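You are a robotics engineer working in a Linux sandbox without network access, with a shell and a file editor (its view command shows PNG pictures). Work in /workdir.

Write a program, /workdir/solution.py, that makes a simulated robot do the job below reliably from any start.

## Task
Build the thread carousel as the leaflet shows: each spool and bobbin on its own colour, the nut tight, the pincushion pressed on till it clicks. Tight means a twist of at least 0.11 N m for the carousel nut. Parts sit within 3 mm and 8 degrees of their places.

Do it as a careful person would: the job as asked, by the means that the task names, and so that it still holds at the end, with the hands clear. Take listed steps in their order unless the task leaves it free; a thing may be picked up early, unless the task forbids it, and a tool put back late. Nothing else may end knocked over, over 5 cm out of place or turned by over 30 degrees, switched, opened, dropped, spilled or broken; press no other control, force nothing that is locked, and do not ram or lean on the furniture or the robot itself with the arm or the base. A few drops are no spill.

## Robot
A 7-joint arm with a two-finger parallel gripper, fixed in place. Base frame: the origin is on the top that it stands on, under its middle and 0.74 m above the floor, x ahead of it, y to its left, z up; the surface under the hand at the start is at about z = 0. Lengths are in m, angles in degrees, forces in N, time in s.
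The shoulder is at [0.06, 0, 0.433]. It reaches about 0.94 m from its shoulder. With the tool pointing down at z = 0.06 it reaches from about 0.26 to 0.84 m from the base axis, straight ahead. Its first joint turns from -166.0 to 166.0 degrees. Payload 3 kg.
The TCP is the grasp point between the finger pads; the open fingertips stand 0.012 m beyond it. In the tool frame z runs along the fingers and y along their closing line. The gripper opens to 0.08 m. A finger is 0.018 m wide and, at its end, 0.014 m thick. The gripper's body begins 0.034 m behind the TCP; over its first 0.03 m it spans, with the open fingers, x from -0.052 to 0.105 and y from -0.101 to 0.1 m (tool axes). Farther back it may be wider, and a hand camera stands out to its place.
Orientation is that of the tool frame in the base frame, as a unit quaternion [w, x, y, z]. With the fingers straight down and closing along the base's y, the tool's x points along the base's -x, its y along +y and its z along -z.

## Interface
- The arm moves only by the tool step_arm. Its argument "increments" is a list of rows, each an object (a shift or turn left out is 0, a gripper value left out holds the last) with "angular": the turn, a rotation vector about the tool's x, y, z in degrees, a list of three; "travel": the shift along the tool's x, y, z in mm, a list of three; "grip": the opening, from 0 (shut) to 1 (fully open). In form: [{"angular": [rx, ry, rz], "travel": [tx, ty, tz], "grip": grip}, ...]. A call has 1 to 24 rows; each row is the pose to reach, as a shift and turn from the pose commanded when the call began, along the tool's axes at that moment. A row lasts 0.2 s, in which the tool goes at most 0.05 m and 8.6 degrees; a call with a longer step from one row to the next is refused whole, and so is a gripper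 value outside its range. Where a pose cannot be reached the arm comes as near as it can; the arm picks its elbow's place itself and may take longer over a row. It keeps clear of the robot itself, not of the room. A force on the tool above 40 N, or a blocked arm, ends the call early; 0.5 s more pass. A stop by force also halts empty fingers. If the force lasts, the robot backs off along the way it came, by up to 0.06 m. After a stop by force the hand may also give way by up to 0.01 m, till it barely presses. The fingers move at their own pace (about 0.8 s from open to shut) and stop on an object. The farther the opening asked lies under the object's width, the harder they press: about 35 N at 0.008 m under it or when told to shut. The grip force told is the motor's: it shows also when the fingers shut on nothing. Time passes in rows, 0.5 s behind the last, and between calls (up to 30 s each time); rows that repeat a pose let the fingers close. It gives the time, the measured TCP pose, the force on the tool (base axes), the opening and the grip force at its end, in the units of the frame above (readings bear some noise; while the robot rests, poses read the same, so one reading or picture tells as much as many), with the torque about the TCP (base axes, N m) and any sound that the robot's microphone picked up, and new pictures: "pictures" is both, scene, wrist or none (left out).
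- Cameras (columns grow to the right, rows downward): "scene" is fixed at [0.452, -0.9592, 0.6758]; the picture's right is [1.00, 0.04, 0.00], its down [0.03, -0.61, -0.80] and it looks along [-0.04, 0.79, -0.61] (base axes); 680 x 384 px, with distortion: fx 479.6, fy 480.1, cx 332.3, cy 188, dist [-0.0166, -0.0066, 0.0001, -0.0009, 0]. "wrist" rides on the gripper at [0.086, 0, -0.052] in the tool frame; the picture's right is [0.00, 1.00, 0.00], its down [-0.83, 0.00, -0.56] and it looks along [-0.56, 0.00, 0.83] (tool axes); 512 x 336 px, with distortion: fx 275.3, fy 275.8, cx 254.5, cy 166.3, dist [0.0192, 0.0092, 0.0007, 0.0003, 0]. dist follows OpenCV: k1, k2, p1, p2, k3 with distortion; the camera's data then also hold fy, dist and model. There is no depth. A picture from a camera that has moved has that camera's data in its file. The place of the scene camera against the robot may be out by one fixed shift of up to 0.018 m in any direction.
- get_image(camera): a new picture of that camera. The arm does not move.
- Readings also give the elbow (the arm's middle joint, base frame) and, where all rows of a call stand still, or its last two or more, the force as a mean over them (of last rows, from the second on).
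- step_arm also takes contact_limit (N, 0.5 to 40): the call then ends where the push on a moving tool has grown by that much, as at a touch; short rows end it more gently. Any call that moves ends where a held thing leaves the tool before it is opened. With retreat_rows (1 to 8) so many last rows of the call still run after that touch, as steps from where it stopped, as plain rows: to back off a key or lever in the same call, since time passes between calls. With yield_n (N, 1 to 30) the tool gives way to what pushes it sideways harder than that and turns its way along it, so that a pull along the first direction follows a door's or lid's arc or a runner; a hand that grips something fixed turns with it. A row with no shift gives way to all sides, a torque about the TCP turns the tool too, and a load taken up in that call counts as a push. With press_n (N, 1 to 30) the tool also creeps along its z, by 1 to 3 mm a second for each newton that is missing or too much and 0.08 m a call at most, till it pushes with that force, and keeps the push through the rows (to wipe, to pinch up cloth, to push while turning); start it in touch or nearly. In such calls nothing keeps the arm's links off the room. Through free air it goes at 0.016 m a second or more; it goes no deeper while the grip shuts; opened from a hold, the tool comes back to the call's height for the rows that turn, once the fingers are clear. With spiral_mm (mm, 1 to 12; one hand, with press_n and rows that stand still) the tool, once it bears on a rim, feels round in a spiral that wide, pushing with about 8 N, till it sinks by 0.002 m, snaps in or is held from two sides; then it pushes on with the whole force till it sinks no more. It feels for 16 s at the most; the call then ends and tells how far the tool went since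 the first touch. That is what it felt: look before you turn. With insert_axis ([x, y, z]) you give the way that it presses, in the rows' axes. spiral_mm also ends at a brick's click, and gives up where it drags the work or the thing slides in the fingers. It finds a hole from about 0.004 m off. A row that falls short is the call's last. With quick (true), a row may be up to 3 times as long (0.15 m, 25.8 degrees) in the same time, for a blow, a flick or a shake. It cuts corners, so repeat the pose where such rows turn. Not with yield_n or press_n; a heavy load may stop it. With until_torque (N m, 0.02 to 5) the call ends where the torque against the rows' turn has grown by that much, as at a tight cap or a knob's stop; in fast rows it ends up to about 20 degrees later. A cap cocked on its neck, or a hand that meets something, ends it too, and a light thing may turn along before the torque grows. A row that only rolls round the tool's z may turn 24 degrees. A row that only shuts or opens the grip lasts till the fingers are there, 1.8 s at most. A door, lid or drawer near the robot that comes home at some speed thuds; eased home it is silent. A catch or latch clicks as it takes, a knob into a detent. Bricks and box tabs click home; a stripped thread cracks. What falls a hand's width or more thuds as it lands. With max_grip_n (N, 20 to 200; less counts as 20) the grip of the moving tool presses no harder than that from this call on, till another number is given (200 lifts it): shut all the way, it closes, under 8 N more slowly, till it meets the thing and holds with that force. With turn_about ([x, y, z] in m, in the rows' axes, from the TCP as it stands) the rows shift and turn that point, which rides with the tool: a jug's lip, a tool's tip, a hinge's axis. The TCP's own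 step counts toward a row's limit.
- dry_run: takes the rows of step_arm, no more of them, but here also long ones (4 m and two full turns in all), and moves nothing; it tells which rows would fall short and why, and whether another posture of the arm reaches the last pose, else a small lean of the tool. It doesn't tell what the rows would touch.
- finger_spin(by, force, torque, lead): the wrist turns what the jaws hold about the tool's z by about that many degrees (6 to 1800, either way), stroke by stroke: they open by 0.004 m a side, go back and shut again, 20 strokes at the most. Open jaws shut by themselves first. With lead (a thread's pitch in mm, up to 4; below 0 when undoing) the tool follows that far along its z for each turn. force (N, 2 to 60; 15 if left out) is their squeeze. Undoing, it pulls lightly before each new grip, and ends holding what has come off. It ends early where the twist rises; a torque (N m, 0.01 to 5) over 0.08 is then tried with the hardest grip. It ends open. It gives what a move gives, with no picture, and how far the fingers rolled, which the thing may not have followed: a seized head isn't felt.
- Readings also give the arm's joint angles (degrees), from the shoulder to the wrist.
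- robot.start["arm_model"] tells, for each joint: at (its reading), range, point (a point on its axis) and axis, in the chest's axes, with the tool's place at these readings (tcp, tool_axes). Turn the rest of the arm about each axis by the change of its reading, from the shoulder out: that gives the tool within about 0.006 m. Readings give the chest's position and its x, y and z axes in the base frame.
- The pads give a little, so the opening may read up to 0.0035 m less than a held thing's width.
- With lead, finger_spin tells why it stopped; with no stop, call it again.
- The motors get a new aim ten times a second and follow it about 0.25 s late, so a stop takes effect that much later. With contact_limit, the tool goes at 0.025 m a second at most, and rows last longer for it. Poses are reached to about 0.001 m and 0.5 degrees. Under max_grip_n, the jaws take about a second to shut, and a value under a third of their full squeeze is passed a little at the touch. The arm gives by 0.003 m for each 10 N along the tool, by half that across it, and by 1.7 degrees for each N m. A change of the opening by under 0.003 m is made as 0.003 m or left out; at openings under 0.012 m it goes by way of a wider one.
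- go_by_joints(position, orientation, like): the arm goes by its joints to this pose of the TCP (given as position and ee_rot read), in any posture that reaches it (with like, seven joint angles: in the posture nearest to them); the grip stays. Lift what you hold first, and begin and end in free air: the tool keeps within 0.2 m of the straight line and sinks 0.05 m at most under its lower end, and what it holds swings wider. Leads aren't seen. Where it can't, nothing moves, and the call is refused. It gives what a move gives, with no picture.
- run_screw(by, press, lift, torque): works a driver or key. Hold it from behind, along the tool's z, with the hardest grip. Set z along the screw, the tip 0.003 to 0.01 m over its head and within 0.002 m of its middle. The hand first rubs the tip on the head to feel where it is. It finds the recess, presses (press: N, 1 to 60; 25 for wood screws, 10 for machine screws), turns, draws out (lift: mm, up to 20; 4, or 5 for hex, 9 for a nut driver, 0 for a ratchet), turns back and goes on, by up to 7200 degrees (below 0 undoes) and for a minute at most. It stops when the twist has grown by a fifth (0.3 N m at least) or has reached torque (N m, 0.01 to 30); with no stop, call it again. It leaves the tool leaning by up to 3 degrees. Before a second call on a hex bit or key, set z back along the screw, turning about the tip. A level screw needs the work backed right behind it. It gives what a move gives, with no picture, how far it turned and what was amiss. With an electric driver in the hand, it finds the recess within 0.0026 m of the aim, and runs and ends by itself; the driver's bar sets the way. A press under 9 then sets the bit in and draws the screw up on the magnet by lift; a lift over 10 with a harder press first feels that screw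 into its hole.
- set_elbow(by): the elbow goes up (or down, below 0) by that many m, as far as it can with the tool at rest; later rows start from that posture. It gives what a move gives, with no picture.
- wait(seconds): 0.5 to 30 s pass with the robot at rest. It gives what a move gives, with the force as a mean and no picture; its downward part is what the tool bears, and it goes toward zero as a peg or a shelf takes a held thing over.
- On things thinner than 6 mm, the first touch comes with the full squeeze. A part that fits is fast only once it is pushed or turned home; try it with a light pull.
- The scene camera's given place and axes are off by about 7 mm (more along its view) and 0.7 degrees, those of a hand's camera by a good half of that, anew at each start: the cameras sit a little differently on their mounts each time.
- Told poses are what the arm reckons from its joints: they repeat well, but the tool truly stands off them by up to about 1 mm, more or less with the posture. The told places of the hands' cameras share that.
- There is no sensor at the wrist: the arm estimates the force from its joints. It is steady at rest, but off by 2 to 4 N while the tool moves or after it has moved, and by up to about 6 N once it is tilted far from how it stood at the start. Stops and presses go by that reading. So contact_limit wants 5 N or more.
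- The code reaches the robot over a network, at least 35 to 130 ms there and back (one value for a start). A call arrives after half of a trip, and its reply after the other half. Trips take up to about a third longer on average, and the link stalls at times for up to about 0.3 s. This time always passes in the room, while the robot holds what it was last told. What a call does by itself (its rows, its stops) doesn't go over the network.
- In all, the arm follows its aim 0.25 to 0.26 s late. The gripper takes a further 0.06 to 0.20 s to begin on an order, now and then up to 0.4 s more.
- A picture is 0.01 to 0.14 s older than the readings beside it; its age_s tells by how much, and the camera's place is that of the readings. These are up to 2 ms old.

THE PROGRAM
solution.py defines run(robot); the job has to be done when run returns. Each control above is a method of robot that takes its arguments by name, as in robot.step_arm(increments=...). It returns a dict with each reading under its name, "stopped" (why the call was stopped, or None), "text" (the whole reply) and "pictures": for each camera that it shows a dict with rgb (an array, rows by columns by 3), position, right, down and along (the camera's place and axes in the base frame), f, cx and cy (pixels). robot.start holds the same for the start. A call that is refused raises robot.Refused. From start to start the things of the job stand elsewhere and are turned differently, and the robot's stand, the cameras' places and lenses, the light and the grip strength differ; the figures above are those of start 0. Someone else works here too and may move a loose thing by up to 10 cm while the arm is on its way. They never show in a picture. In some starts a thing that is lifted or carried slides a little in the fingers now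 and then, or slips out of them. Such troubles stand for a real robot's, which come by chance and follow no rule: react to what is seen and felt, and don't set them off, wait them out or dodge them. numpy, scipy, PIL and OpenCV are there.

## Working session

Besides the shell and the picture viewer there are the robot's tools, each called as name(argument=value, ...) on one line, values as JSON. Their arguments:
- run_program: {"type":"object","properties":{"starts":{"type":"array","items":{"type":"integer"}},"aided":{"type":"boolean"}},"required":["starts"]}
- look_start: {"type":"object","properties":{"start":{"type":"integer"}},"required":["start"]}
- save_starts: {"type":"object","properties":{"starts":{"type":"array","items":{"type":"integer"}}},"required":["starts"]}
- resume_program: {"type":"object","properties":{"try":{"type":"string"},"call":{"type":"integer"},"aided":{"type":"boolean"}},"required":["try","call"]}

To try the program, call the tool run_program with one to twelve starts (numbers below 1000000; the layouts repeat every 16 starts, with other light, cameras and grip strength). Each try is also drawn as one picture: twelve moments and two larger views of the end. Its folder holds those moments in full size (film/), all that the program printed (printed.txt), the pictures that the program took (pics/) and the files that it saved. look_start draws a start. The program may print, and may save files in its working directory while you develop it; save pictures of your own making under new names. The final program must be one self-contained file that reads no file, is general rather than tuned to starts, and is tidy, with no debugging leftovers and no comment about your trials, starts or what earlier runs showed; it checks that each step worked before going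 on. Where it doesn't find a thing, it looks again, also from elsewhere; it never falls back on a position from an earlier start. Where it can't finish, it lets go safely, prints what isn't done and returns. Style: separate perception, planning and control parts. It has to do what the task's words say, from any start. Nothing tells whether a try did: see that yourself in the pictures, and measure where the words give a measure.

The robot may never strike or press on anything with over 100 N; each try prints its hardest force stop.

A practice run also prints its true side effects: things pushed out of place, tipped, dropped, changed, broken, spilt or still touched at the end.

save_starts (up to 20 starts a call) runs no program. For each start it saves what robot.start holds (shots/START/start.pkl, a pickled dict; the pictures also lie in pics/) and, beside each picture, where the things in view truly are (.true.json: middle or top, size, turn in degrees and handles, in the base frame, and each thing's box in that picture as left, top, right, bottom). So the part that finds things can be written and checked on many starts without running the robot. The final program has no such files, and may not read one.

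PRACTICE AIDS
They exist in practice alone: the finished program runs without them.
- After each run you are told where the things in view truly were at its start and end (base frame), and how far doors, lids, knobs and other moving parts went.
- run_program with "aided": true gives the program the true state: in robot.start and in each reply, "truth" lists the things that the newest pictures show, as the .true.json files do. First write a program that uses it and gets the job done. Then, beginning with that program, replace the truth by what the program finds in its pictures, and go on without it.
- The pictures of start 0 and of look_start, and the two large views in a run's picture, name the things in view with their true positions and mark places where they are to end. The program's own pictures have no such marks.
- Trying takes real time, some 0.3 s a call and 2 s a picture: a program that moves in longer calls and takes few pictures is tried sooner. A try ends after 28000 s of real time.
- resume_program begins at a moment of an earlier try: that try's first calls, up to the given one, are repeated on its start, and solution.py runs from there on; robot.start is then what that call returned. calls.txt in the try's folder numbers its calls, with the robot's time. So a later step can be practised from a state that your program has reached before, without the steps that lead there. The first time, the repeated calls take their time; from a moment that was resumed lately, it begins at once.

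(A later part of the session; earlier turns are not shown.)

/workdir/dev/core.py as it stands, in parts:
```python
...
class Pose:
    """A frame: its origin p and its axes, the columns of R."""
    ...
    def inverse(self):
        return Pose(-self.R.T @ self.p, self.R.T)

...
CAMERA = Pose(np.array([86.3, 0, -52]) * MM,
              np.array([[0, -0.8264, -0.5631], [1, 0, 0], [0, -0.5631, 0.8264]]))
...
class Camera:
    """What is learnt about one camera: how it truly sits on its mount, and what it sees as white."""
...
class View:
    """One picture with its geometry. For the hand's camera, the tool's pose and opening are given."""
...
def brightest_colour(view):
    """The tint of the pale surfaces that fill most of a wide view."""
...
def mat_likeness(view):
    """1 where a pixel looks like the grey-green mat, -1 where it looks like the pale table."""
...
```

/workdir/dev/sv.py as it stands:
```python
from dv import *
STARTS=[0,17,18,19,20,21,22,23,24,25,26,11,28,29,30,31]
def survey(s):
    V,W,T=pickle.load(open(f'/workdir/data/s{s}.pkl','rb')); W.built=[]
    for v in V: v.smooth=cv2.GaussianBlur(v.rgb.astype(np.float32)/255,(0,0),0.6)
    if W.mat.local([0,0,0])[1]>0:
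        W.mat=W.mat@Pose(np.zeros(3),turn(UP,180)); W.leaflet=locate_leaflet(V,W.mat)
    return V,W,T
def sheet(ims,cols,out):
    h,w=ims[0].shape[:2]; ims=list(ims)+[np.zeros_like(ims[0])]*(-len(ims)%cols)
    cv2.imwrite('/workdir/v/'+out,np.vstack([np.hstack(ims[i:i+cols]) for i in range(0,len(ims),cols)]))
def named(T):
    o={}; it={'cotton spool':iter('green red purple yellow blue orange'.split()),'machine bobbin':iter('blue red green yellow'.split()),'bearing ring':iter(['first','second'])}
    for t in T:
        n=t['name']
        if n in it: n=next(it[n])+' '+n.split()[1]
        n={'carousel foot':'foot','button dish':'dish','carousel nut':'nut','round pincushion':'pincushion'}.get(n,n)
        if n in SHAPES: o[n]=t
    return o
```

```bash
cd /workdir; ls runs/061_start9010 runs/061_start9010/pics; cat runs/061_start9010/calls.txt; cat runs/061_start9010/printed.txt; ls src dev; grep -n "does not see the mat" -B60 -A25 src/*.py | cut -d- -f3- | head -150
```

```text
runs/061_start9010:
calls.txt
film
film.png
pics
printed.txt
solution.py

runs/061_start9010/pics:
000_scene.json
000_scene.png
000_wrist.json
000_wrist.png
003_wrist.json
003_wrist.png
006_wrist.json
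006_wrist.png
008_wrist.json
008_wrist.png
1 2.1 s step_arm
2 4.1 s go_by_joints
3 4.9 s step_arm
4 7.2 s go_by_joints
5 8.0 s step_arm
6 9.9 s go_by_joints
7 10.7 s step_arm
Stopped: the hand's camera does not see the mat.
Not done: foot, first ring, large tier, red spool, orange spool, yellow spool, green spool, blue spool, purple spool, second ring, small tier, red bobbin, yellow bobbin, green bobbin, blue bobbin, dish, nut, pincushion
dev:
__pycache__
absent.py
base.py
begin.py
brief.sh
bundle.py
col.py
core.py
cs.py
det.py
dragt.py
dv.py
ed.py
fc.py
fip.py
first.py
footv.py
gl.py
hook.py
ih.py
ih2.py
ih3.py
ih4.py
ih5.py
ih6.py
leaf.py
leaf2.py
leaf3.py
leaf4.py
links.py
m1.py
m2.py
m3.py
m4.py
m5.py
m6.py
m7.py
m8.py
marg.py
marker.py
mat1.py
mats.py
meas.py
mont.py
mount0.pkl
mover.py
nr.py
nut2.py
nut3.py
nut4.py
nutfit.py
nutflip.py
one.py
plan.py
plate.py
plate2.py
rack.py
rep.py
room.py
scene.pkl
show.py
show2.py
stats.py
stub.py
sv.py
synth.py
t.py
t1.py
tidy1.py
tiers.py
tilts.py
why.py
why2.py
yaw.py

src:
00_head.py
10_shapes.py
20_view.py
25_fit.py
30_board.py
35_find.py
40_kin.py
45_world.py
50_grasp.py
60_ctrl.py
70_cell.py
75_survey.py
80_handle.py
90_job.py
                    and screens.point_gaps(sight).min() > 0):
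                yield poses[k], postures[k]

    def look_at(self, target, distance, yaw=None, pitch=15.0, unlike=()):
        """Takes a picture of the target from a free place, from another side than the views unlike."""
        for farther in (0.0, 0.05, 0.11, 0.2):
            for pose, posture in self.viewpoints(np.asarray(target), distance + farther, yaw, pitch, unlike):
                try:
                    self.travel(pose, posture)
                except NoWay:
                    continue
                view = self.look()
                if self.held:
                    view.fill(view.open, (view.tool @ self.held.pose).world(1.05 * self.held.shape.points), 0)
                return view
        raise NoWay("no place to look from")

    def look_round(self):
        """Turns the hand on the spot. Returns the views."""
        views = []
        for angle in (50, -100, 50):
            self.expect(self.arm.move(self.arm.told @ Pose(np.zeros(3), turn(UP, angle))))
            views.append(self.look())
        return views

    def glimpse_mat(self):
        """The mat's rough pose from the fixed camera or else from the hand's, and the views that show it."""
        for look in (lambda: [View(self.start["pictures"]["scene"], self.scene)], self.look_round):
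            views = look()
            self.scene.white = self.wrist.white = np.median([brightest_colour(v) for v in views], axis=0)
            mat = locate_mat(views, Pose(np.array([0.3, 0, 0])), 0.6, np.arange(-90, 90, 3), 0.01)
            if mat:
                faces_robot = mat.local(np.zeros(3))[1] < 0
                return mat @ Pose(np.zeros(3), turn(UP, 0 if faces_robot else 180)), views
        raise Trouble("the mat is not in sight")

    def rise_clear(self):
        """Goes straight up over all that may stand on the board, then away from the wall behind it."""
        here, mat = self.arm.told, self.world.mat
        rise, retreat = 0.34 - here.p[2], mat.local(here.p)[1] - 0.22
        for far, direction in ((rise, UP), (retreat, -mat.R[:, 1])):
            if far > 0:
                self.arm.move(self.arm.told.moved(far * direction))

    def find_board(self):
        """The mat and the leaflet: first roughly, then closely from above."""
        mat, views = self.glimpse_mat()
        self.world.mat, self.world.leaflet = mat, locate_leaflet(views, mat)
        self.rise_clear()
        toward_leaflet = heading(mat.R[:, 1])
        views = [self.look_at(mat.world([x, 0.02, 0]), 0.48, toward_leaflet, 15) for x in (-0.15, 0.15)]
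        self.wrist.white = np.mean([brightest_colour(view) for view in views], axis=0)
        self.place_board(views, 0.12)
        self.unknown_height = 0.19
        return views

    def place_board(self, views, span):
        mat = locate_mat(views, self.world.mat, span, np.arange(-4, 4.1, 1), 0.005)
        mat = mat and locate_mat(views, mat, 0.01, np.arange(-0.9, 1, 0.3), 0.002)
        if mat is None:
src/70_cell.py:173:            raise Trouble("the hand's camera does not see the mat")
        self.world.mat = mat
        self.world.leaflet = locate_leaflet(views, mat)

    def calibrate(self, tier, views):
        """Finds how the camera sits on the hand by seeing the large tier from several sides."""
        shape = SHAPES["large tier"]
        outward = heading(tier.p)
        for yaw, pitch in ((-80, 0), (-70, 30), (0, -15), (0, 30), (70, 30), (80, 0)):
            views = views + [self.look_at(tier.p - 0.02 * UP, 0.27, outward + yaw, pitch)]
            tier = fit(shape, tier, views, spreads=(8, 6, 5, 4, 3, 2), calibrate=True)
        self.world.parts["large tier"] = fit(shape, tier, views, calibrate=True)
        return views

    def sweep(self):
        """Two pictures of each third of the board."""
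        views = []
        for x in (0.25, 0.0, -0.25):
            target = self.world.mat.world([x, 0, 0])
            views.append(self.look_at(target, 0.33, heading(self.world.mat.R[:, 1]), 15))
            views.append(self.look_at(target, 0.33, None, 15, unlike=views[-1:]))
        return views
```

View /workdir/runs/061_start9010/film.png

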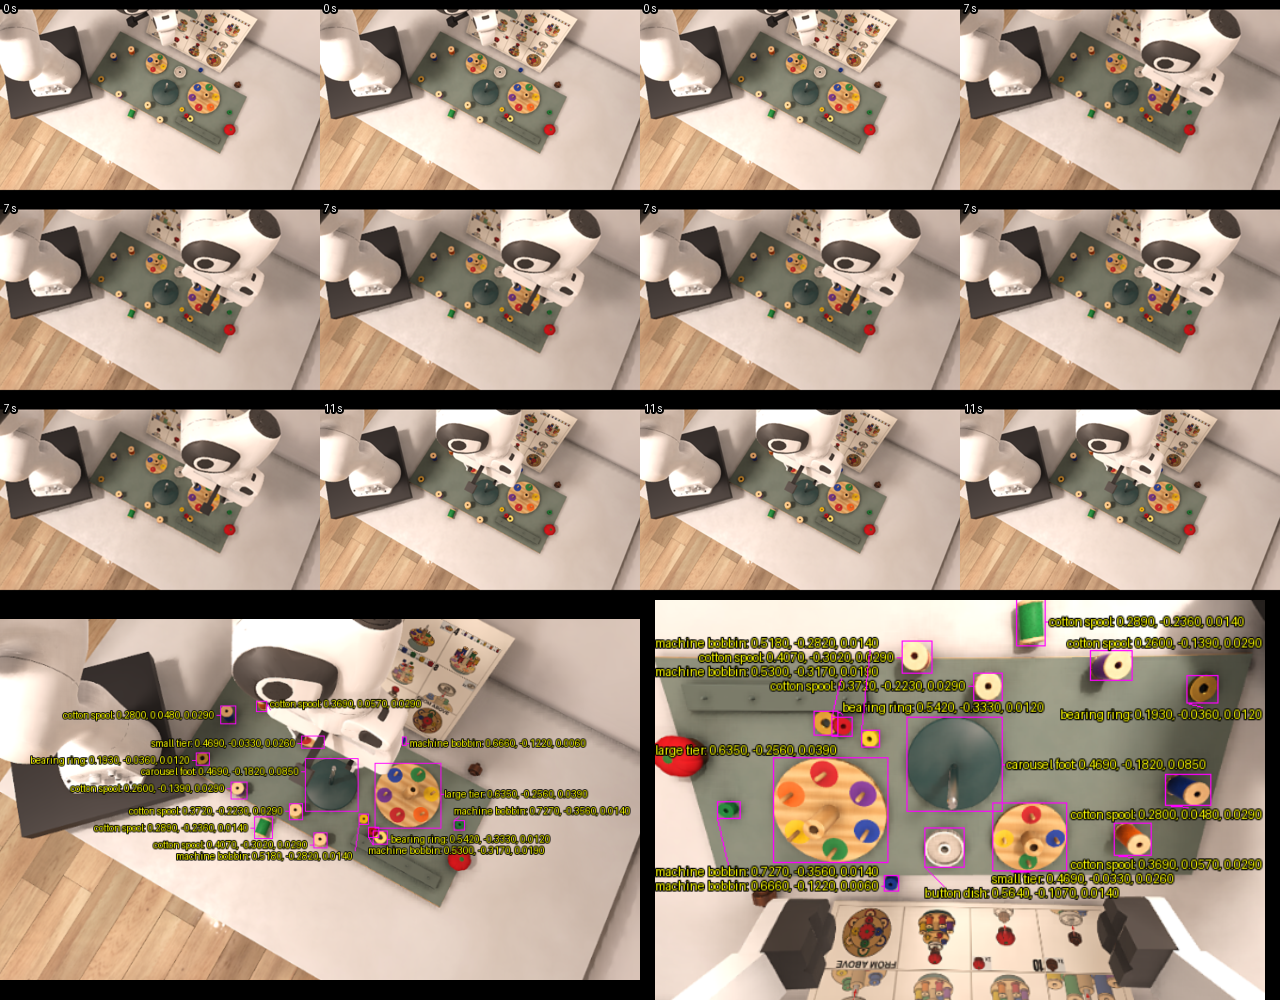

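```bash
cd /workdir && cat src/30_board.py; cat src/20_view.py
```

```text
# =============================================================================
# Perception: the mat and the leaflet
# =============================================================================

def brightest_colour(view):
    """The tint of the pale surfaces that fill most of a wide view."""
    pixels = view.smooth[view.open > 0][::7]
    pale = pixels[(pixels.max(1) < 0.97) & (pixels.min(1) > 0.7 * pixels.max(1))]
    if len(pale) < 50:
        return np.ones(3, np.float32)
    pale = pale[pale.sum(1) >= np.median(pale.sum(1))]
    return np.median(pale / pale.mean(1, keepdims=True), axis=0)


def mat_likeness(view):
    """1 where a pixel looks like the grey-green mat, -1 where it looks like the pale table."""
    rgb = cv2.GaussianBlur(view.smooth, (0, 0), 1.0) / view.camera.white + 0.02
    green, blue = np.log(rgb[..., 1] / rgb[..., 0]), np.log(rgb[..., 1] / rgb[..., 2])
    light = rgb.mean(2)
    burnt_out = view.smooth.max(2) > 0.93
    mat = (green > 0.05) & (blue > -0.1) & (blue < 0.35) & (light > 0.15) & ~burnt_out
    table = (np.abs(green) < 0.05) & (np.abs(blue) < 0.12) & (light > 0.4) | burnt_out
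    return (mat.astype(np.float32) - table) * view.open


def on_plane(view, image, points):
    """The image as it lies on a grid of points, zero where the view does not reach."""
    pixels = view.project(points)
    return view.sample(image, pixels) * (view.shows(pixels) & (view.pose.local(points)[..., 2] > 0.05))


def locate_mat(views, near, span, turns, cell):
    """The mat's pose in the arm's reach, within span of the pose near and at one of the turns."""
    length, width = np.rint(2 * MAT[[1, 3]] / cell / 2).astype(int) * 2
    border = 2 * int(np.ceil(0.012 / cell))
    x, y = np.meshgrid(*(np.arange(-n, n) * cell + cell / 2
                         for n in (int((span + 0.4) / cell), int((span + 0.2) / cell))))
    images = [mat_likeness(view) for view in views]
    best = (-np.inf, None)
    for angle in turns:
        frame = near @ Pose(np.zeros(3), turn(UP, angle))
        grid = frame.world(np.dstack([x, y, np.full_like(x, MAT[5])]))
        votes = sum(on_plane(view, image, grid) for view, image in zip(views, images))
        votes = np.clip(votes, -1, 1).astype(np.float32)
        inside, wider = (cv2.boxFilter(votes, -1, (length + k, width + k), normalize=False,
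                                       borderType=cv2.BORDER_CONSTANT) for k in (0, border))
        merit = (2 * inside - wider) / (length * width) * (np.hypot(grid[..., 0], grid[..., 1]) < 0.78)
        at = np.unravel_index(merit.argmax(), merit.shape)
        if merit[at] > best[0]:
            best = (merit[at], frame @ Pose(np.array([x[at] - cell / 2, y[at] - cell / 2, 0.0])))
    return best[1] if best[0] > 0.25 else None


def leaflet_pose(mat, along=0.0, back=0.0, twist=0.0):
    return mat @ Pose(LEAFLET_PLACE + [along, back, 0], turn(UP, twist) @ turn([1, 0, 0], LEAFLET_LEAN))


def ink(view, width, blur):
    """How much darker each pixel is than the paper within about this many pixels."""
    light = view.smooth.min(2)
    paper = cv2.morphologyEx(light, cv2.MORPH_CLOSE, np.ones((width, width)))
    depth = np.minimum((paper - light) / (paper + 0.05), 0.08 if width < 10 else 0.6) * view.open
    return cv2.GaussianBlur(depth.astype(np.float32), (0, 0), blur)


def locate_leaflet(views, mat):
    """Matches the darkest drawings on the sheet, then the grid that frames its twelve panels."""
    x, y = (c.ravel() for c in np.meshgrid(np.arange(-195, 200, 10), np.arange(15, 270, 10)))
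    drawn = np.max([np.clip(0.5 + (r - np.hypot(x - u, y - v)) / 10, 0, 1) for u, v, r in DRAWINGS], axis=0)
    drawings = (np.column_stack([x, y, 0 * x]) * MM, drawn - 1.3 * drawn.mean())
    lines = [(x, y, 1, 0) for x in range(-200, 201, 100) for y in range(20, 270, 14)]
    lines += [(x, y, 0, 1) for x in range(-190, 200, 20) for y in (10, 97, 184, 271)]
    on, across = (np.pad(np.array(lines)[:, k:k + 2], ((0, 0), (0, 1))) for k in (0, 2))
    grid = (np.vstack([on, on + 4 * across, on - 4 * across]) * MM, np.repeat([1, -0.5, -0.5], len(on)))
    stages = ((drawings, 61, 2.0, (0.16, 0.05, 8), (33, 11, 5)),
              (drawings, 61, 1.0, (0.009, 0.009, 3), (7, 7, 7)),
              (grid, 5, 0.8, (0.004, 0.004, 1), (7, 7, 5)))
    best = np.zeros(3)
    for (probes, weights), width, blur, spans, counts in stages:
        images = [ink(view, width, blur) for view in views]
        along, back, twists = (middle + span * np.linspace(-1, 1, count)
                               for middle, span, count in zip(best, spans, counts))
        shifts = np.array([(a, b) for a in along for b in back])
        found = []
        for twist in twists:
            points = leaflet_pose(mat, twist=twist).world(probes) + (shifts @ mat.R[:, :2].T)[:, None]
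            merit = sum(on_plane(view, image, points) for view, image in zip(views, images)) @ weights
            found.append((merit.max(), *shifts[merit.argmax()], twist))
        best = np.array(max(found)[1:])
    return leaflet_pose(mat, *best)

# =============================================================================
# Perception: pictures
# =============================================================================

class Camera:
    """What is learnt about one camera: how it truly sits on its mount, and what it sees as white."""

    def __init__(self):
        self.mount = Pose(np.zeros(3))
        self.white = np.ones(3, np.float32)


class View:
    """One picture with its geometry. For the hand's camera, the tool's pose and opening are given."""

    def __init__(self, picture, camera, tool=None, opening=None):
        self.camera, self.tool = camera, tool
        self.rgb = np.asarray(picture["rgb"])
        self.size = np.array(self.rgb.shape[1::-1])
        u, _, vt = np.linalg.svd(np.column_stack([picture[k] for k in ("right", "down", "along")]))
        self.told = tool @ CAMERA if tool else Pose(np.array(picture["position"], float), u @ vt)
        self.f = np.array([picture["f"], picture.get("fy", picture["f"])])
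        self.centre = np.array([picture["cx"], picture["cy"]])
        self.dist = np.array(picture.get("dist", np.zeros(5)), float)
        self.smooth = cv2.GaussianBlur(self.rgb.astype(np.float32) / 255, (0, 0), 0.6)
        self.cache = {}
        self.open = np.zeros(self.rgb.shape[:2], np.uint8)
        self.open[2:-2, 2:-2] = 1
        if tool:
            for box in finger_boxes(opening):
                outward = [0, 0, 0, 2 * MM, 0, 0] if box[3] > 0 else [0, 0, -2 * MM, 0, 0, 0]
                self.fill(self.open, self.tool.world(corners(box + outward)), 0)

    @property
    def pose(self):
        return self.told @ self.camera.mount

    def project(self, points):
        q = self.pose.local(points)
        xy = q[..., :2] / np.maximum(q[..., 2:], 1e-3)
        x, y = xy[..., 0], xy[..., 1]
        r2 = np.minimum(x * x + y * y, 3.0)
        k1, k2, p1, p2, k3 = self.dist
        bend = np.stack([2 * p1 * x * y + p2 * (r2 + 2 * x * x),
                         2 * p2 * x * y + p1 * (r2 + 2 * y * y)], -1)
        radial = 1 + r2 * (k1 + r2 * (k2 + r2 * k3))
        return np.clip((xy * radial[..., None] + bend) * self.f + self.centre, -1e4, 1e4)

    def rays(self, pixels):
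        xy = cv2.undistortPoints(((np.reshape(pixels, (-1, 1, 2)) - self.centre) / self.f),
                                 np.eye(3), self.dist)[:, 0]
        return unit(np.column_stack([xy, np.ones(len(xy))])) @ self.pose.R.T

    def at_height(self, pixels, z):
        """Where the pixels' rays come down to this height."""
        rays, eye = self.rays(pixels), self.pose.p
        return eye + rays * (z - eye[2]) / np.minimum(rays[:, 2:], -0.05)

    def fill(self, mask, points, value):
        """Paints the outline of a convex thing."""
        points = points[self.pose.local(points)[:, 2] > 0.01]
        if len(points) > 2:
            hull = cv2.convexHull(self.project(points).astype(np.float32))
            cv2.fillConvexPoly(mask, np.int32(hull * 16), value, cv2.LINE_8, 4)

    def shows(self, pixels):
        at = np.clip(np.rint(pixels).astype(int), 0, self.size - 1)
        return self.open[at[..., 1], at[..., 0]] > 0

    def sample(self, image, pixels):
        pixels = np.asarray(pixels, np.float32)
        flat = pixels.reshape(-1, pixels.shape[-2], 2)
        values = cv2.remap(image, flat, None, cv2.INTER_LINEAR, borderMode=cv2.BORDER_REPLICATE)
        return values.reshape(pixels.shape[:-1] + image.shape[2:])

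    def channels(self):
        """Lightness and two colour differences, in which edges are measured."""
        if "channels" not in self.cache:
            mix = np.array([[1 / 3, 1 / 3, 1 / 3], [1, -1, 0], [0.5, 0.5, -1]], np.float32)
            self.cache["channels"] = self.smooth @ mix.T
        return self.cache["channels"]
```

```bash
cd /workdir && cat src/70_cell.py; cat dev/mats.py; cat dev/gl.py; cat dev/base.py | head -80
```

```text
# =============================================================================
# Looking and getting about
# =============================================================================

class Workcell:
    """Ties the arm, the cameras and the planner to one picture of the world."""

    def __init__(self, robot):
        self.start = robot.start
        self.arm = Arm(robot)
        self.kinematics = Kinematics(robot.start)
        self.world = World()
        self.router = Router(self.kinematics, self.world)
        self.wrist, self.scene = Camera(), Camera()
        self.held = None
        self.unknown_height = 0.29

    def obstacles(self):
        """Till the leaflet and the parts are found, a slab of air over the board counts as taken."""
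        solids = self.world.obstacles()
        if self.unknown_height:
            solids.add_box(self.world.mat, np.array([-0.45, 0.45, -0.25, 0.42, 0, self.unknown_height]), 0)
        return solids

    def cells(self):
        return hand_cells(self.arm.opening, self.held)

    def travel(self, pose, posture):
        """Goes by the joints through free air, and in straight lines out of and into tight places."""
        cells, solids, here = self.cells(), self.obstacles(), self.arm.told
        out, first = self.router.way_out(here, self.arm.posture, cells, solids)
        over, last = self.router.way_out(pose, posture, cells, solids)
        route = self.router.route(first, last, cells, solids)
        if route is None:
            raise NoWay("no free way for the arm")
        if out is not here:
            self.expect(self.arm.move(out))
        stops = []
        for start, goal in zip([first] + route, route):
            stops += self.router.hops(start, goal)
        for stop in stops[:-1]:
            self.hop(self.router.tool_poses(stop)[0], stop)
        self.hop(over, last)
        if over is not pose:
            self.expect(self.arm.move(pose, 0.012))

    def hop(self, pose, posture, splits=2):
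        """One move by the joints or, where the robot refuses that, its two halves."""
        try:
            arrived = self.arm.go_by_joints(pose, posture)
        except NoWay:
            if not splits:
                raise
            middle = (self.arm.posture + posture) / 2
            self.hop(self.router.tool_poses(middle)[0], middle, splits - 1)
            self.hop(pose, posture, splits - 1)
        else:
            self.expect(arrived)

    def expect(self, arrived):
        """Tells apart why a move through free air has ended early."""
        if not arrived:
            stopped = self.arm.reading["stopped"]
            self.check_grip()
            raise Bump(f"the arm was stopped: {stopped}") if stopped else NoWay("the arm fell short")

    def check_grip(self):
        """Notices a part that has left the fingers, and expects it on the ground under the hand."""
        hold = self.held
        if hold is None:
            return
        self.arm.rest(3)
        if self.arm.opening < hold.width - 0.004:
            pose = self.arm.pose @ hold.pose
            pose.p[2] = self.world.ground(pose.p) + hold.shape.extent(pose.axis[2])
            self.world.parts[hold.name], self.held = pose, None
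            raise Trouble(f"the {hold.name} slipped out of the fingers")

    def park(self):
        """Leaves the hand well clear of the work."""
        if self.world.mat is not None:
            self.look_at(self.world.mat.p, 0.45)

    def last_view(self):
        return View(self.arm.reading["pictures"]["wrist"], self.wrist, self.arm.pose, self.arm.opening)

    def look(self):
        self.arm.rest(pictures="wrist")
        return self.last_view()

    def viewpoints(self, target, distance, yaw, pitch, unlike):
        """Free poses of the hand that show the target, with their postures, the best first.

        A held part is kept upright, and the target is seen past it in a corner of the picture.
        """
        ray, pitch = ([0.69, 0.35, 1], self.held.pitch) if self.held else ([0, -0.08, 1], pitch)
        aim = CAMERA.world(distance * unit(ray))
        yaws, pitches = np.array([(y, p) for y in range(0, 360, 15) for p in (-30, -15, 0, 15, 30, 45)]).T
        poses = [Pose(target - R @ aim, R) for R in map(tool_axes, yaws, pitches)]
        postures, costs = self.kinematics.solve(poses)
        sides = unit([(pose @ CAMERA).p - target for pose in poses])
        costs += ((pitches - pitch) / 30) ** 2 + 0.075 * np.abs(postures - self.arm.posture).sum(1)
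        if yaw is not None:
            costs += (wrap(yaws - yaw) / 40) ** 2
        for view in unlike:
            apart = np.degrees(np.arccos(np.clip(sides @ unit(view.pose.p - target), -1, 1)))
            costs += 4 * np.maximum(1 - apart / 35, 0)
        solids, cells, screens = self.obstacles(), self.cells(), self.world.obstacles()
        for k in np.argsort(costs)[:min(40, (costs < 9).sum())]:
            sight = target + np.outer(np.linspace(0.07, distance, 15), sides[k])
            if (self.router.gaps(postures[k:k + 1], cells, solids)[0] > 0.012
                    and screens.point_gaps(sight).min() > 0):
                yield poses[k], postures[k]

    def look_at(self, target, distance, yaw=None, pitch=15.0, unlike=()):
        """Takes a picture of the target from a free place, from another side than the views unlike."""
        for farther in (0.0, 0.05, 0.11, 0.2):
            for pose, posture in self.viewpoints(np.asarray(target), distance + farther, yaw, pitch, unlike):
                try:
                    self.travel(pose, posture)
                except NoWay:
                    continue
                view = self.look()
                if self.held:
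                    view.fill(view.open, (view.tool @ self.held.pose).world(1.05 * self.held.shape.points), 0)
                return view
        raise NoWay("no place to look from")

    def look_round(self):
        """Turns the hand on the spot. Returns the views."""
        views = []
        for angle in (50, -100, 50):
            self.expect(self.arm.move(self.arm.told @ Pose(np.zeros(3), turn(UP, angle))))
            views.append(self.look())
        return views

    def glimpse_mat(self):
        """The mat's rough pose from the fixed camera or else from the hand's, and the views that show it."""
        for look in (lambda: [View(self.start["pictures"]["scene"], self.scene)], self.look_round):
            views = look()
            self.scene.white = self.wrist.white = np.median([brightest_colour(v) for v in views], axis=0)
            mat = locate_mat(views, Pose(np.array([0.3, 0, 0])), 0.6, np.arange(-90, 90, 3), 0.01)
            if mat:
                faces_robot = mat.local(np.zeros(3))[1] < 0
                return mat @ Pose(np.zeros(3), turn(UP, 0 if faces_robot else 180)), views
        raise Trouble("the mat is not in sight")

    def rise_clear(self):
        """Goes straight up over all that may stand on the board, then away from the wall behind it."""
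        here, mat = self.arm.told, self.world.mat
        rise, retreat = 0.34 - here.p[2], mat.local(here.p)[1] - 0.22
        for far, direction in ((rise, UP), (retreat, -mat.R[:, 1])):
            if far > 0:
                self.arm.move(self.arm.told.moved(far * direction))

    def find_board(self):
        """The mat and the leaflet: first roughly, then closely from above."""
        mat, views = self.glimpse_mat()
        self.world.mat, self.world.leaflet = mat, locate_leaflet(views, mat)
        self.rise_clear()
        toward_leaflet = heading(mat.R[:, 1])
        views = [self.look_at(mat.world([x, 0.02, 0]), 0.48, toward_leaflet, 15) for x in (-0.15, 0.15)]
        self.wrist.white = np.mean([brightest_colour(view) for view in views], axis=0)
        self.place_board(views, 0.12)
        self.unknown_height = 0.19
        return views

    def place_board(self, views, span):
        mat = locate_mat(views, self.world.mat, span, np.arange(-4, 4.1, 1), 0.005)
        mat = mat and locate_mat(views, mat, 0.01, np.arange(-0.9, 1, 0.3), 0.002)
        if mat is None:
            raise Trouble("the hand's camera does not see the mat")
        self.world.mat = mat
        self.world.leaflet = locate_leaflet(views, mat)

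    def calibrate(self, tier, views):
        """Finds how the camera sits on the hand by seeing the large tier from several sides."""
        shape = SHAPES["large tier"]
        outward = heading(tier.p)
        for yaw, pitch in ((-80, 0), (-70, 30), (0, -15), (0, 30), (70, 30), (80, 0)):
            views = views + [self.look_at(tier.p - 0.02 * UP, 0.27, outward + yaw, pitch)]
            tier = fit(shape, tier, views, spreads=(8, 6, 5, 4, 3, 2), calibrate=True)
        self.world.parts["large tier"] = fit(shape, tier, views, calibrate=True)
        return views

    def sweep(self):
        """Two pictures of each third of the board."""
        views = []
        for x in (0.25, 0.0, -0.25):
            target = self.world.mat.world([x, 0, 0])
            views.append(self.look_at(target, 0.33, heading(self.world.mat.R[:, 1]), 15))
            views.append(self.look_at(target, 0.33, None, 15, unlike=views[-1:]))
        return views

import sys,json,pickle,os,numpy as np,cv2
from core import *
from multiprocessing import Pool
def one(s):
    st=pickle.load(open(f'/workdir/shots/{s}/start.pkl','rb')); cam=Camera(); v=View(st['pictures']['scene'],cam); cam.white=brightest_colour(v)
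    m=locate_mat([v],Pose(np.array([0.3,0,0])),0.6,np.arange(-90,90,3),0.01)
    if m is None: return s,None
    if m.local(np.zeros(3))[1]>0: m=m@Pose(np.zeros(3),turn(UP,180))
    l=locate_leaflet([v],m)
    return s,np.array([*m.p[:2]*1e3,heading(m.R[:,0]),*m.local(l.p)[:2]*1e3,*cam.white*100])
if __name__=='__main__':
    S=sorted(map(int,os.listdir('/workdir/shots')),key=lambda s:(s%16,s))
    R=dict(Pool(2).map(one,S))
    for k in range(16):
        g=[s for s in S if s%16==k]; med=np.median([R[s] for s in g if R[s] is not None],axis=0)
        print(k,med[:5].round(),'spread',np.max([np.abs(R[s]-med)[:5] for s in g if R[s] is not None],axis=0).round())
        for s in g:
            if R[s] is None or (np.abs(R[s]-med)[:5]>[40,40,5,30,30]).any(): print('   BAD',s,R[s] is not None and R[s].round())
    W=np.array([r[5:] for r in R.values() if r is not None]); print(W.min(0),W.max(0))
from cs import *
for run in ('058_start1','058_start11'):
    cam=Camera(); V=[case(f'/workdir/runs/{run}/cases/{n:04d}.pkl',cam)['view'] for n in (2,4,6)]
    cam.white=np.median([brightest_colour(v) for v in V],axis=0)
    m=locate_mat(V,Pose(np.array([0.3,0,0])),0.6,np.arange(-90,90,3),0.01); print(run,cam.white,m and (m.p,heading(m.R[:,0])))
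import numpy as np, os, sys, time, pickle
from scipy.spatial.transform import Rotation as Rot
def Rq(q): return Rot.from_quat([q[1],q[2],q[3],q[0]]).as_matrix()
def qR(R):
    q=Rot.from_matrix(R).as_quat(); return [float(q[3]),float(q[0]),float(q[1]),float(q[2])]
def toolR(yaw,pitch=0):
    return Rot.from_euler('z',yaw,degrees=True).as_matrix()@np.diag([-1.,1,-1])@Rot.from_euler('y',pitch,degrees=True).as_matrix()
class A:
    def __init__(s,r): s.r=r; s.l=r.start
    def move(s,p,R,grip=None,step=.04,hold=1,**kw):
        p=np.array(p,float)
        p0=np.array(s.l['position']);R0=Rq(s.l['ee_rot'])
        d=R0.T@(np.array(p)-p0); w=Rot.from_matrix(R0.T@R).as_rotvec(degrees=True)
        n=int(max(1,np.ceil(np.linalg.norm(d)/step),np.ceil(np.linalg.norm(w)/8)))
        n=min(n,24)
        rows=[dict(travel=list(d*1000*k/n),angular=list(w*k/n)) for k in list(range(1,n+1))+[n]*hold][:24]
        if grip is not None: rows[0]['grip']=grip
        s.l=s.r.step_arm(increments=rows,**kw)
        print('t',s.l['t'],'p',s.l['position'],'err',np.round((np.array(s.l['position'])-p)*1000,1),s.l['stopped'],s.l['joint angles'],'F',s.l['ft_force'],s.l['opening'],s.l['grip_force'],{k:v for k,v in s.l.items() if k not in KNOWN})
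        return s.l
    def look(s,tgt,yaw,pitch,dist):
        R=toolR(yaw,pitch)
        p=np.array(tgt)-R@(np.array([.086,0,-.052])+dist*np.array([-.563,0,.826]))
        s.move(p,R,pictures='wrist')
    def up(s,z):
        p=np.array(s.l['position']);p[2]=z;s.move(p,Rq(s.l['ee_rot']))
    def grip(s,g,**kw):
        s.l=s.r.step_arm(increments=[dict(grip=g)]*2,**kw)
        print('grip',s.l['opening'],s.l['grip_force'],s.l['ft_force'],s.l['stopped'],{k:v for k,v in s.l.items() if k not in KNOWN})
KNOWN=['stopped', 'text', 't', 'position', 'ee_rot', 'ft_force', 'moment', 'opening', 'grip_force', 'joint angles', 'elbow', "joints allow a turn about the tool's z of", 'chest position', 'chest axes', 'truth', 'pictures']
```

```bash
cd /workdir && cat runs/061_start9010/pics/006_wrist.json; echo; cat > dev/mat2.py <<'E'
import json,sys
from core import *
def load(path,cam):
    j=json.load(open(path+'.json')); j['rgb']=cv2.imread(path+'.png')[...,::-1].copy()
    v=View(j,cam)
    if 'wrist' in path:
        tool=v.told@CAMERA.inverse() if hasattr(CAMERA,'inverse') else None
        if tool is None:
            R=v.told.R@CAMERA.R.T; tool=Pose(v.told.p-R@CAMERA.p,R)
        v=View(j,cam,tool,0.08)
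    return v
if __name__=='__main__':
    d='/workdir/runs/061_start9010/pics/'
    sc=Camera(); s=load(d+'000_scene',sc); sc.white=brightest_colour(s); print('scene white',sc.white)
    cam=Camera(); V=[load(d+n+'_wrist',cam) for n in ('006','008')]
    print([brightest_colour(v) for v in V]); cam.white=np.mean([brightest_colour(v) for v in V],axis=0)
    rows=[np.hstack([v.rgb,np.repeat(((mat_likeness(v)+1)*127).astype(np.uint8)[...,None],3,2)]) for v in V]
    cv2.imwrite('/tmp/m.png',np.vstack(rows)[...,::-1])
    for v in V:
        for (x,y) in ((100,150),(400,150),(450,200),(200,30),(30,250),(256,60)):
            print(x,y,v.smooth[y-2:y+3,x-2:x+3].mean((0,1)).round(3))
E
cd dev && python3 mat2.py
```

```text
{"position": [0.5043, -0.3485, 0.4643], "right": [-0.7072, 0.707, -0.0017], "down": [0.6664, 0.6675, 0.3326], "along": [0.2363, 0.2341, -0.9431], "f": 275.3, "cx": 254.5, "cy": 166.3, "fy": 275.8, "dist": [0.0192, 0.0092, 0.0007, 0.0003, 0], "model": "radial", "age_s": 0.109}
scene white [1.065141   0.99001354 0.94680405]
[array([1.0494468 , 0.99019694, 0.9504086 ], dtype=float32), array([1.0180893 , 1.0398608 , 0.94625235], dtype=float32)]
100 150 [0.998 0.999 0.999]
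400 150 [0.623 0.639 0.58 ]
450 200 [0.547 0.562 0.501]
200 30 [0.999 1.    0.999]
30 250 [0.95  0.9   0.887]
256 60 [0.509 0.526 0.476]
100 150 [0.628 0.635 0.57 ]
400 150 [0.593 0.612 0.55 ]
450 200 [0.439 0.449 0.393]
200 30 [0.998 0.998 0.998]
30 250 [1.    0.999 0.995]
256 60 [0.664 0.68  0.616]
```

View /tmp/m.png

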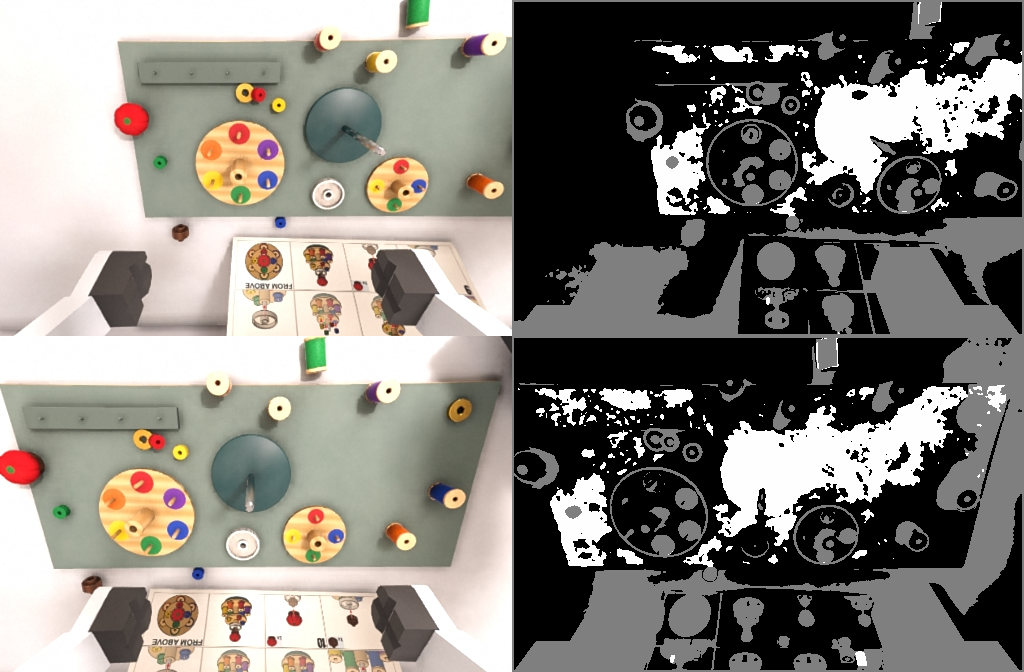

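```bash
cd /workdir && grep -n "white" src/*.py; cat dev/hook.py | head -90; cat dev/cs.py; ls runs | wc -l; ls runs/060_start8000 runs/060_start8000/pics | head -30; du -sh runs; df -h . | tail -1
```

```text
src/10_shapes.py:136:    "dish": Shape([drum("white", 28, 0, 12, (0.6, 0.6))],
src/20_view.py:7:    """What is learnt about one camera: how it truly sits on its mount, and what it sees as white."""
src/20_view.py:11:        self.white = np.ones(3, np.float32)
src/30_board.py:18:    rgb = cv2.GaussianBlur(view.smooth, (0, 0), 1.0) / view.camera.white + 0.02
src/35_find.py:12:    "brown": (19, 9, 0.11, 0.33, 0, 0.6), "white": (30, 60, 0, 0.055, 0.45, 2),
src/35_find.py:14:LEADING_PAINT = {"foot": "teal", "ring": "brass", "tier": "wood", "dish": "white", "nut": "brown",
src/35_find.py:25:        r, g, b = np.moveaxis(view.smooth / view.camera.white, 2, 0)
src/35_find.py:52:        if paint == "white":
src/35_find.py:57:        if paint == "white":
src/70_cell.py:142:            self.scene.white = self.wrist.white = np.median([brightest_colour(v) for v in views], axis=0)
src/70_cell.py:164:        self.wrist.white = np.mean([brightest_colour(view) for view in views], axis=0)
"""dev only: tracing wrappers"""
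import core,time,functools,pickle,numpy as np
from core import *
from sv import named
T0=time.time(); J=[None]
def log(*a):
    with open('log.txt','a') as f: print('%4.0f'%(time.time()-T0),*a,file=f)
core.print=lambda *a:log('!!',*a)
def f1(v): return np.array2string(np.asarray(v,float),precision=1,suppress_small=True,separator=' ')
def S(s): return 'p%.2f e%.2f s%.1f'%(s.paint,s.edges,s.seen)
class Rob:
    def __init__(s,r): s.r=r; s.start=r.start; s.Refused=r.Refused; s.n=0; s.truth=r.start.get('truth'); s.pics=0
    def __getattr__(s,k):
        f=getattr(s.r,k)
        def g(**a):
            try: o=f(**a)
            except s.Refused:
                if k=='go_by_joints': log('   REFUSED after #%d'%s.n,'from',J[0].cell.arm.reading['joint angles'],J[0].cell.arm.reading['position'],'to',f1(a['like']),np.round(a['position'],3))
                raise
            s.n+=1
            if o.get('pictures'): s.pics+=1
            if o.get('truth'): s.truth=o['truth']
            if (o.get('stopped') and 'as much as was asked' not in o['stopped']) or o.get('heard') or Arm.SHORT in o: log('   #%d'%s.n,k,'stopped:',(o.get('stopped') or '')[:110],'heard:',o.get('heard'),'F',o.get('ft_force'),'short' if Arm.SHORT in o else '')
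            return o
        return g
def true_near(name,p):
    r=J[0].cell.arm.robot; kind={'foot':'foot'}.get(name,name.split()[-1])
    c=[np.array(t['centre']) for t in (r.truth or []) if kind in t['name'] and (kind!='tier' or t['name']==name)]
    return f1(1e3*min([p-x for x in c],key=norm)) if c else '-'
def wrapm(cls,name,after=None,before=None):
    f=getattr(cls,name)
    @functools.wraps(f)
    def g(self,*a,**k):
        if before: before(self,*a,**k)
        r=f(self,*a,**k)
        if after: after(self,r,*a,**k)
        return r
    setattr(cls,name,g)
def N(): return '#%d'%J[0].cell.arm.robot.n
def desc(st): return 'c%.1f(y%.0f p%.0f r%.0f o%.0f)'%(st.cost,heading(-st.pose.R[:,0]),np.degrees(np.arcsin(st.pose.R[2,0])),np.degrees(np.arcsin(st.pose.R[2,1])),st.opening*1e3)
def save(tag):
    j=J[0]; pickle.dump((j.world,j.cell.wrist,j.cell.scene,j.cell.held),open('state_%d.pkl'%j.cell.arm.robot.n,'wb'))
LAST=[None]
wrapm(Finder,'judge',lambda s,r,*a,**k:LAST.__setitem__(0,r))
wrapm(Job,'__init__',lambda s,r,*a:J.__setitem__(0,s))
wrapm(Job,'build',before=lambda s,n:(log('==',n,N()),save(n)))
wrapm(Job,'move_aside',before=lambda s,n,*a,**k:(log('== aside',n,N()),save(n)))
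wrapm(Surveyor,'on_seat',lambda s,r,n:log(' seated',r,S(LAST[0]),'off',f1(1e3*(LAST[0].pose.p-s.world.seat(n)[0].p)),'err',true_near(n,LAST[0].pose.p),N()))
wrapm(Surveyor,'take_stock',lambda s,r:log('stock',N(),'mount',f1(s.cell.wrist.mount.p*1e3)))
wrapm(Surveyor,'find_again',lambda s,r,n:log(' found again',n,f1(1e3*s.world.parts[n].p)),lambda s,n:log(' find again',n,N()))
wrapm(Surveyor,'inspect',lambda s,r,n:log(' inspect',n,f1(1e3*s.world.parts[n].p),'tilt %.0f'%angle_between(s.world.parts[n].axis,UP),'err',true_near(n,s.world.parts[n].p)))
wrapm(Surveyor,'confirm',lambda s,r,n,*a:log(' confirm',r and f1(1e3*(r.p-s.world.parts[n].p)),r and true_near(n,r.p),N()))
wrapm(Surveyor,'in_hand',lambda s,r,h,v,*a,**k:log(' in hand',f1(1e3*r.pose.p),'told',f1(1e3*s.cell.arm.told.local(v.tool.p)),'d',f1(1e3*(r.pose.p-h.pose.p)),'psi %.1f y %.1f'%(r.pitch,np.degrees(r.pose.axis[1])),S(Finder(s.world,h.name,[v],aloft=True).judge(v.tool@r.pose)),'o%.1f'%(1e3*s.cell.arm.opening),'err',true_near(h.name,(v.tool@r.pose).p),N()))
wrapm(Surveyor,'follow_carrier',lambda s,r,n,*a:log(' carrier',r,S(LAST[0]),'yaw %.1f'%heading(LAST[0].pose.R[:,0]),'err',true_near(n,LAST[0].pose.p)))
wrapm(Handler,'pick',before=lambda s,st,v:log(' pick psi %.0f'%st.hold.pitch,'ends'*st.hold.by_ends,desc(st)))
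wrapm(Handler,'thread',before=lambda s,st:(log(' thread',desc(st),N()),save('')))
wrapm(Handler,'let_go',before=lambda s,*a:s.cell.held and log(' let go at',f1(1e3*(s.arm.pose@s.cell.held.pose).p),'F',s.arm.reading['ft_force'],N()))
def restore(job,path):
    w,cam,sc,held=pickle.load(open(path,'rb')); job.world.__dict__.update(w.__dict__); job.cell.wrist=cam; job.cell.scene=sc; job.cell.held=held; job.cell.unknown_height=0
def resumed(robot,try_,call,start):
    r=Rob(robot); r.n=call
    if 'arm_model' not in r.start:
        print('no arm model in resumed start'); r.start=dict(r.start); r.start['arm_model']=pickle.load(open(f'/workdir/shots/{start%16}/start.pkl','rb'))['arm_model']
    j=Job(r); restore(j,f'/workdir/runs/{try_}/state_{call}.pkl'); return j

import os,sys
def dump(c,v):
    os.makedirs('cases',exist_ok=True); r=c.arm.robot; p=dict(c.arm.reading['pictures']['wrist']); p['rgb']=cv2.imencode('.png',p['rgb'])[1]
    fr=sys._getframe(); st=[]
    while fr: st.append(fr.f_code.co_name); fr=fr.f_back
    pickle.dump(dict(pic=p,opening=c.arm.opening,world=c.world,cam=c.wrist,held=c.held,pose=c.arm.pose,told=c.arm.told,truth=r.truth,stack=st,n=r.n),open('cases/%04d.pkl'%r.n,'wb'))
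wrapm(Workcell,'last_view',dump)
wrapm(Arm,'spin',lambda s,r,*a:log(' spin',a,r,'rolled',s.reading.get('fingers rolled'),f1(1e3*s.pose.p),'F',s.reading['ft_force'],N()))
wrapm(Handler,'press_home',lambda s,r:log(' pressed',r,s.arm.clicked,f1(1e3*s.arm.pose.p),'F',s.arm.reading['ft_force'],N()),lambda s:log(' press',f1(1e3*s.arm.pose.p)))
wrapm(Job,'stand',before=lambda s,n:(log('== stand',N()),save(n)))
wrapm(Job,'run',lambda s,r:log('DONE',N(),'t',s.cell.arm.reading['t']))
wrapm(Handler,'lower',lambda s,r,h,o,e:log(' lower',o,'end %.1f got %.1f rise %.1f'%(1e3*e,1e3*r,1e3*s.world.seat(s.cell.held.name)[1]),'STOP'*bool(s.arm.reading['stopped']),N()))
def run(robot):
    core.run(Rob(robot))
def _noroute(s,r,start,goal,cells,solids):
    if r is None:
        n=J[0].cell.arm.robot.n; log('   no route',n,'gaps',f1(1e3*s.gaps(np.array([start,goal]),cells,solids)))
        pickle.dump((s,start,goal,cells,solids),open('noroute_%d.pkl'%n,'wb'))
wrapm(Router,'route',_noroute)
from sv import *
def case(f,cam=None):
    c=pickle.load(open(f,'rb')); p=dict(c['pic']); p['rgb']=cv2.imdecode(p['rgb'],1); c['view']=View(p,cam or c['cam'],c['pose'],c['opening']); c['age']=p.get('age_s'); return c
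def cases(run,cam=None): return [case(f,cam) for f in sorted(glob.glob(f'/workdir/runs/{run}/cases/*.pkl'))]
168
runs/060_start8000:
calls.txt
cases
film
film.png
log.txt
pics
printed.txt
solution.py
state_106.pkl
state_121.pkl
state_133.pkl
state_147.pkl
state_161.pkl
state_176.pkl
state_191.pkl
state_208.pkl
state_223.pkl
state_238.pkl
state_250.pkl
state_267.pkl
state_281.pkl
state_298.pkl
state_31.pkl
state_311.pkl
state_327.pkl
state_339.pkl
state_35.pkl
state_354.pkl
state_366.pkl
9.4G	runs
/dev/vda        252G   12G   70G  14% /
```

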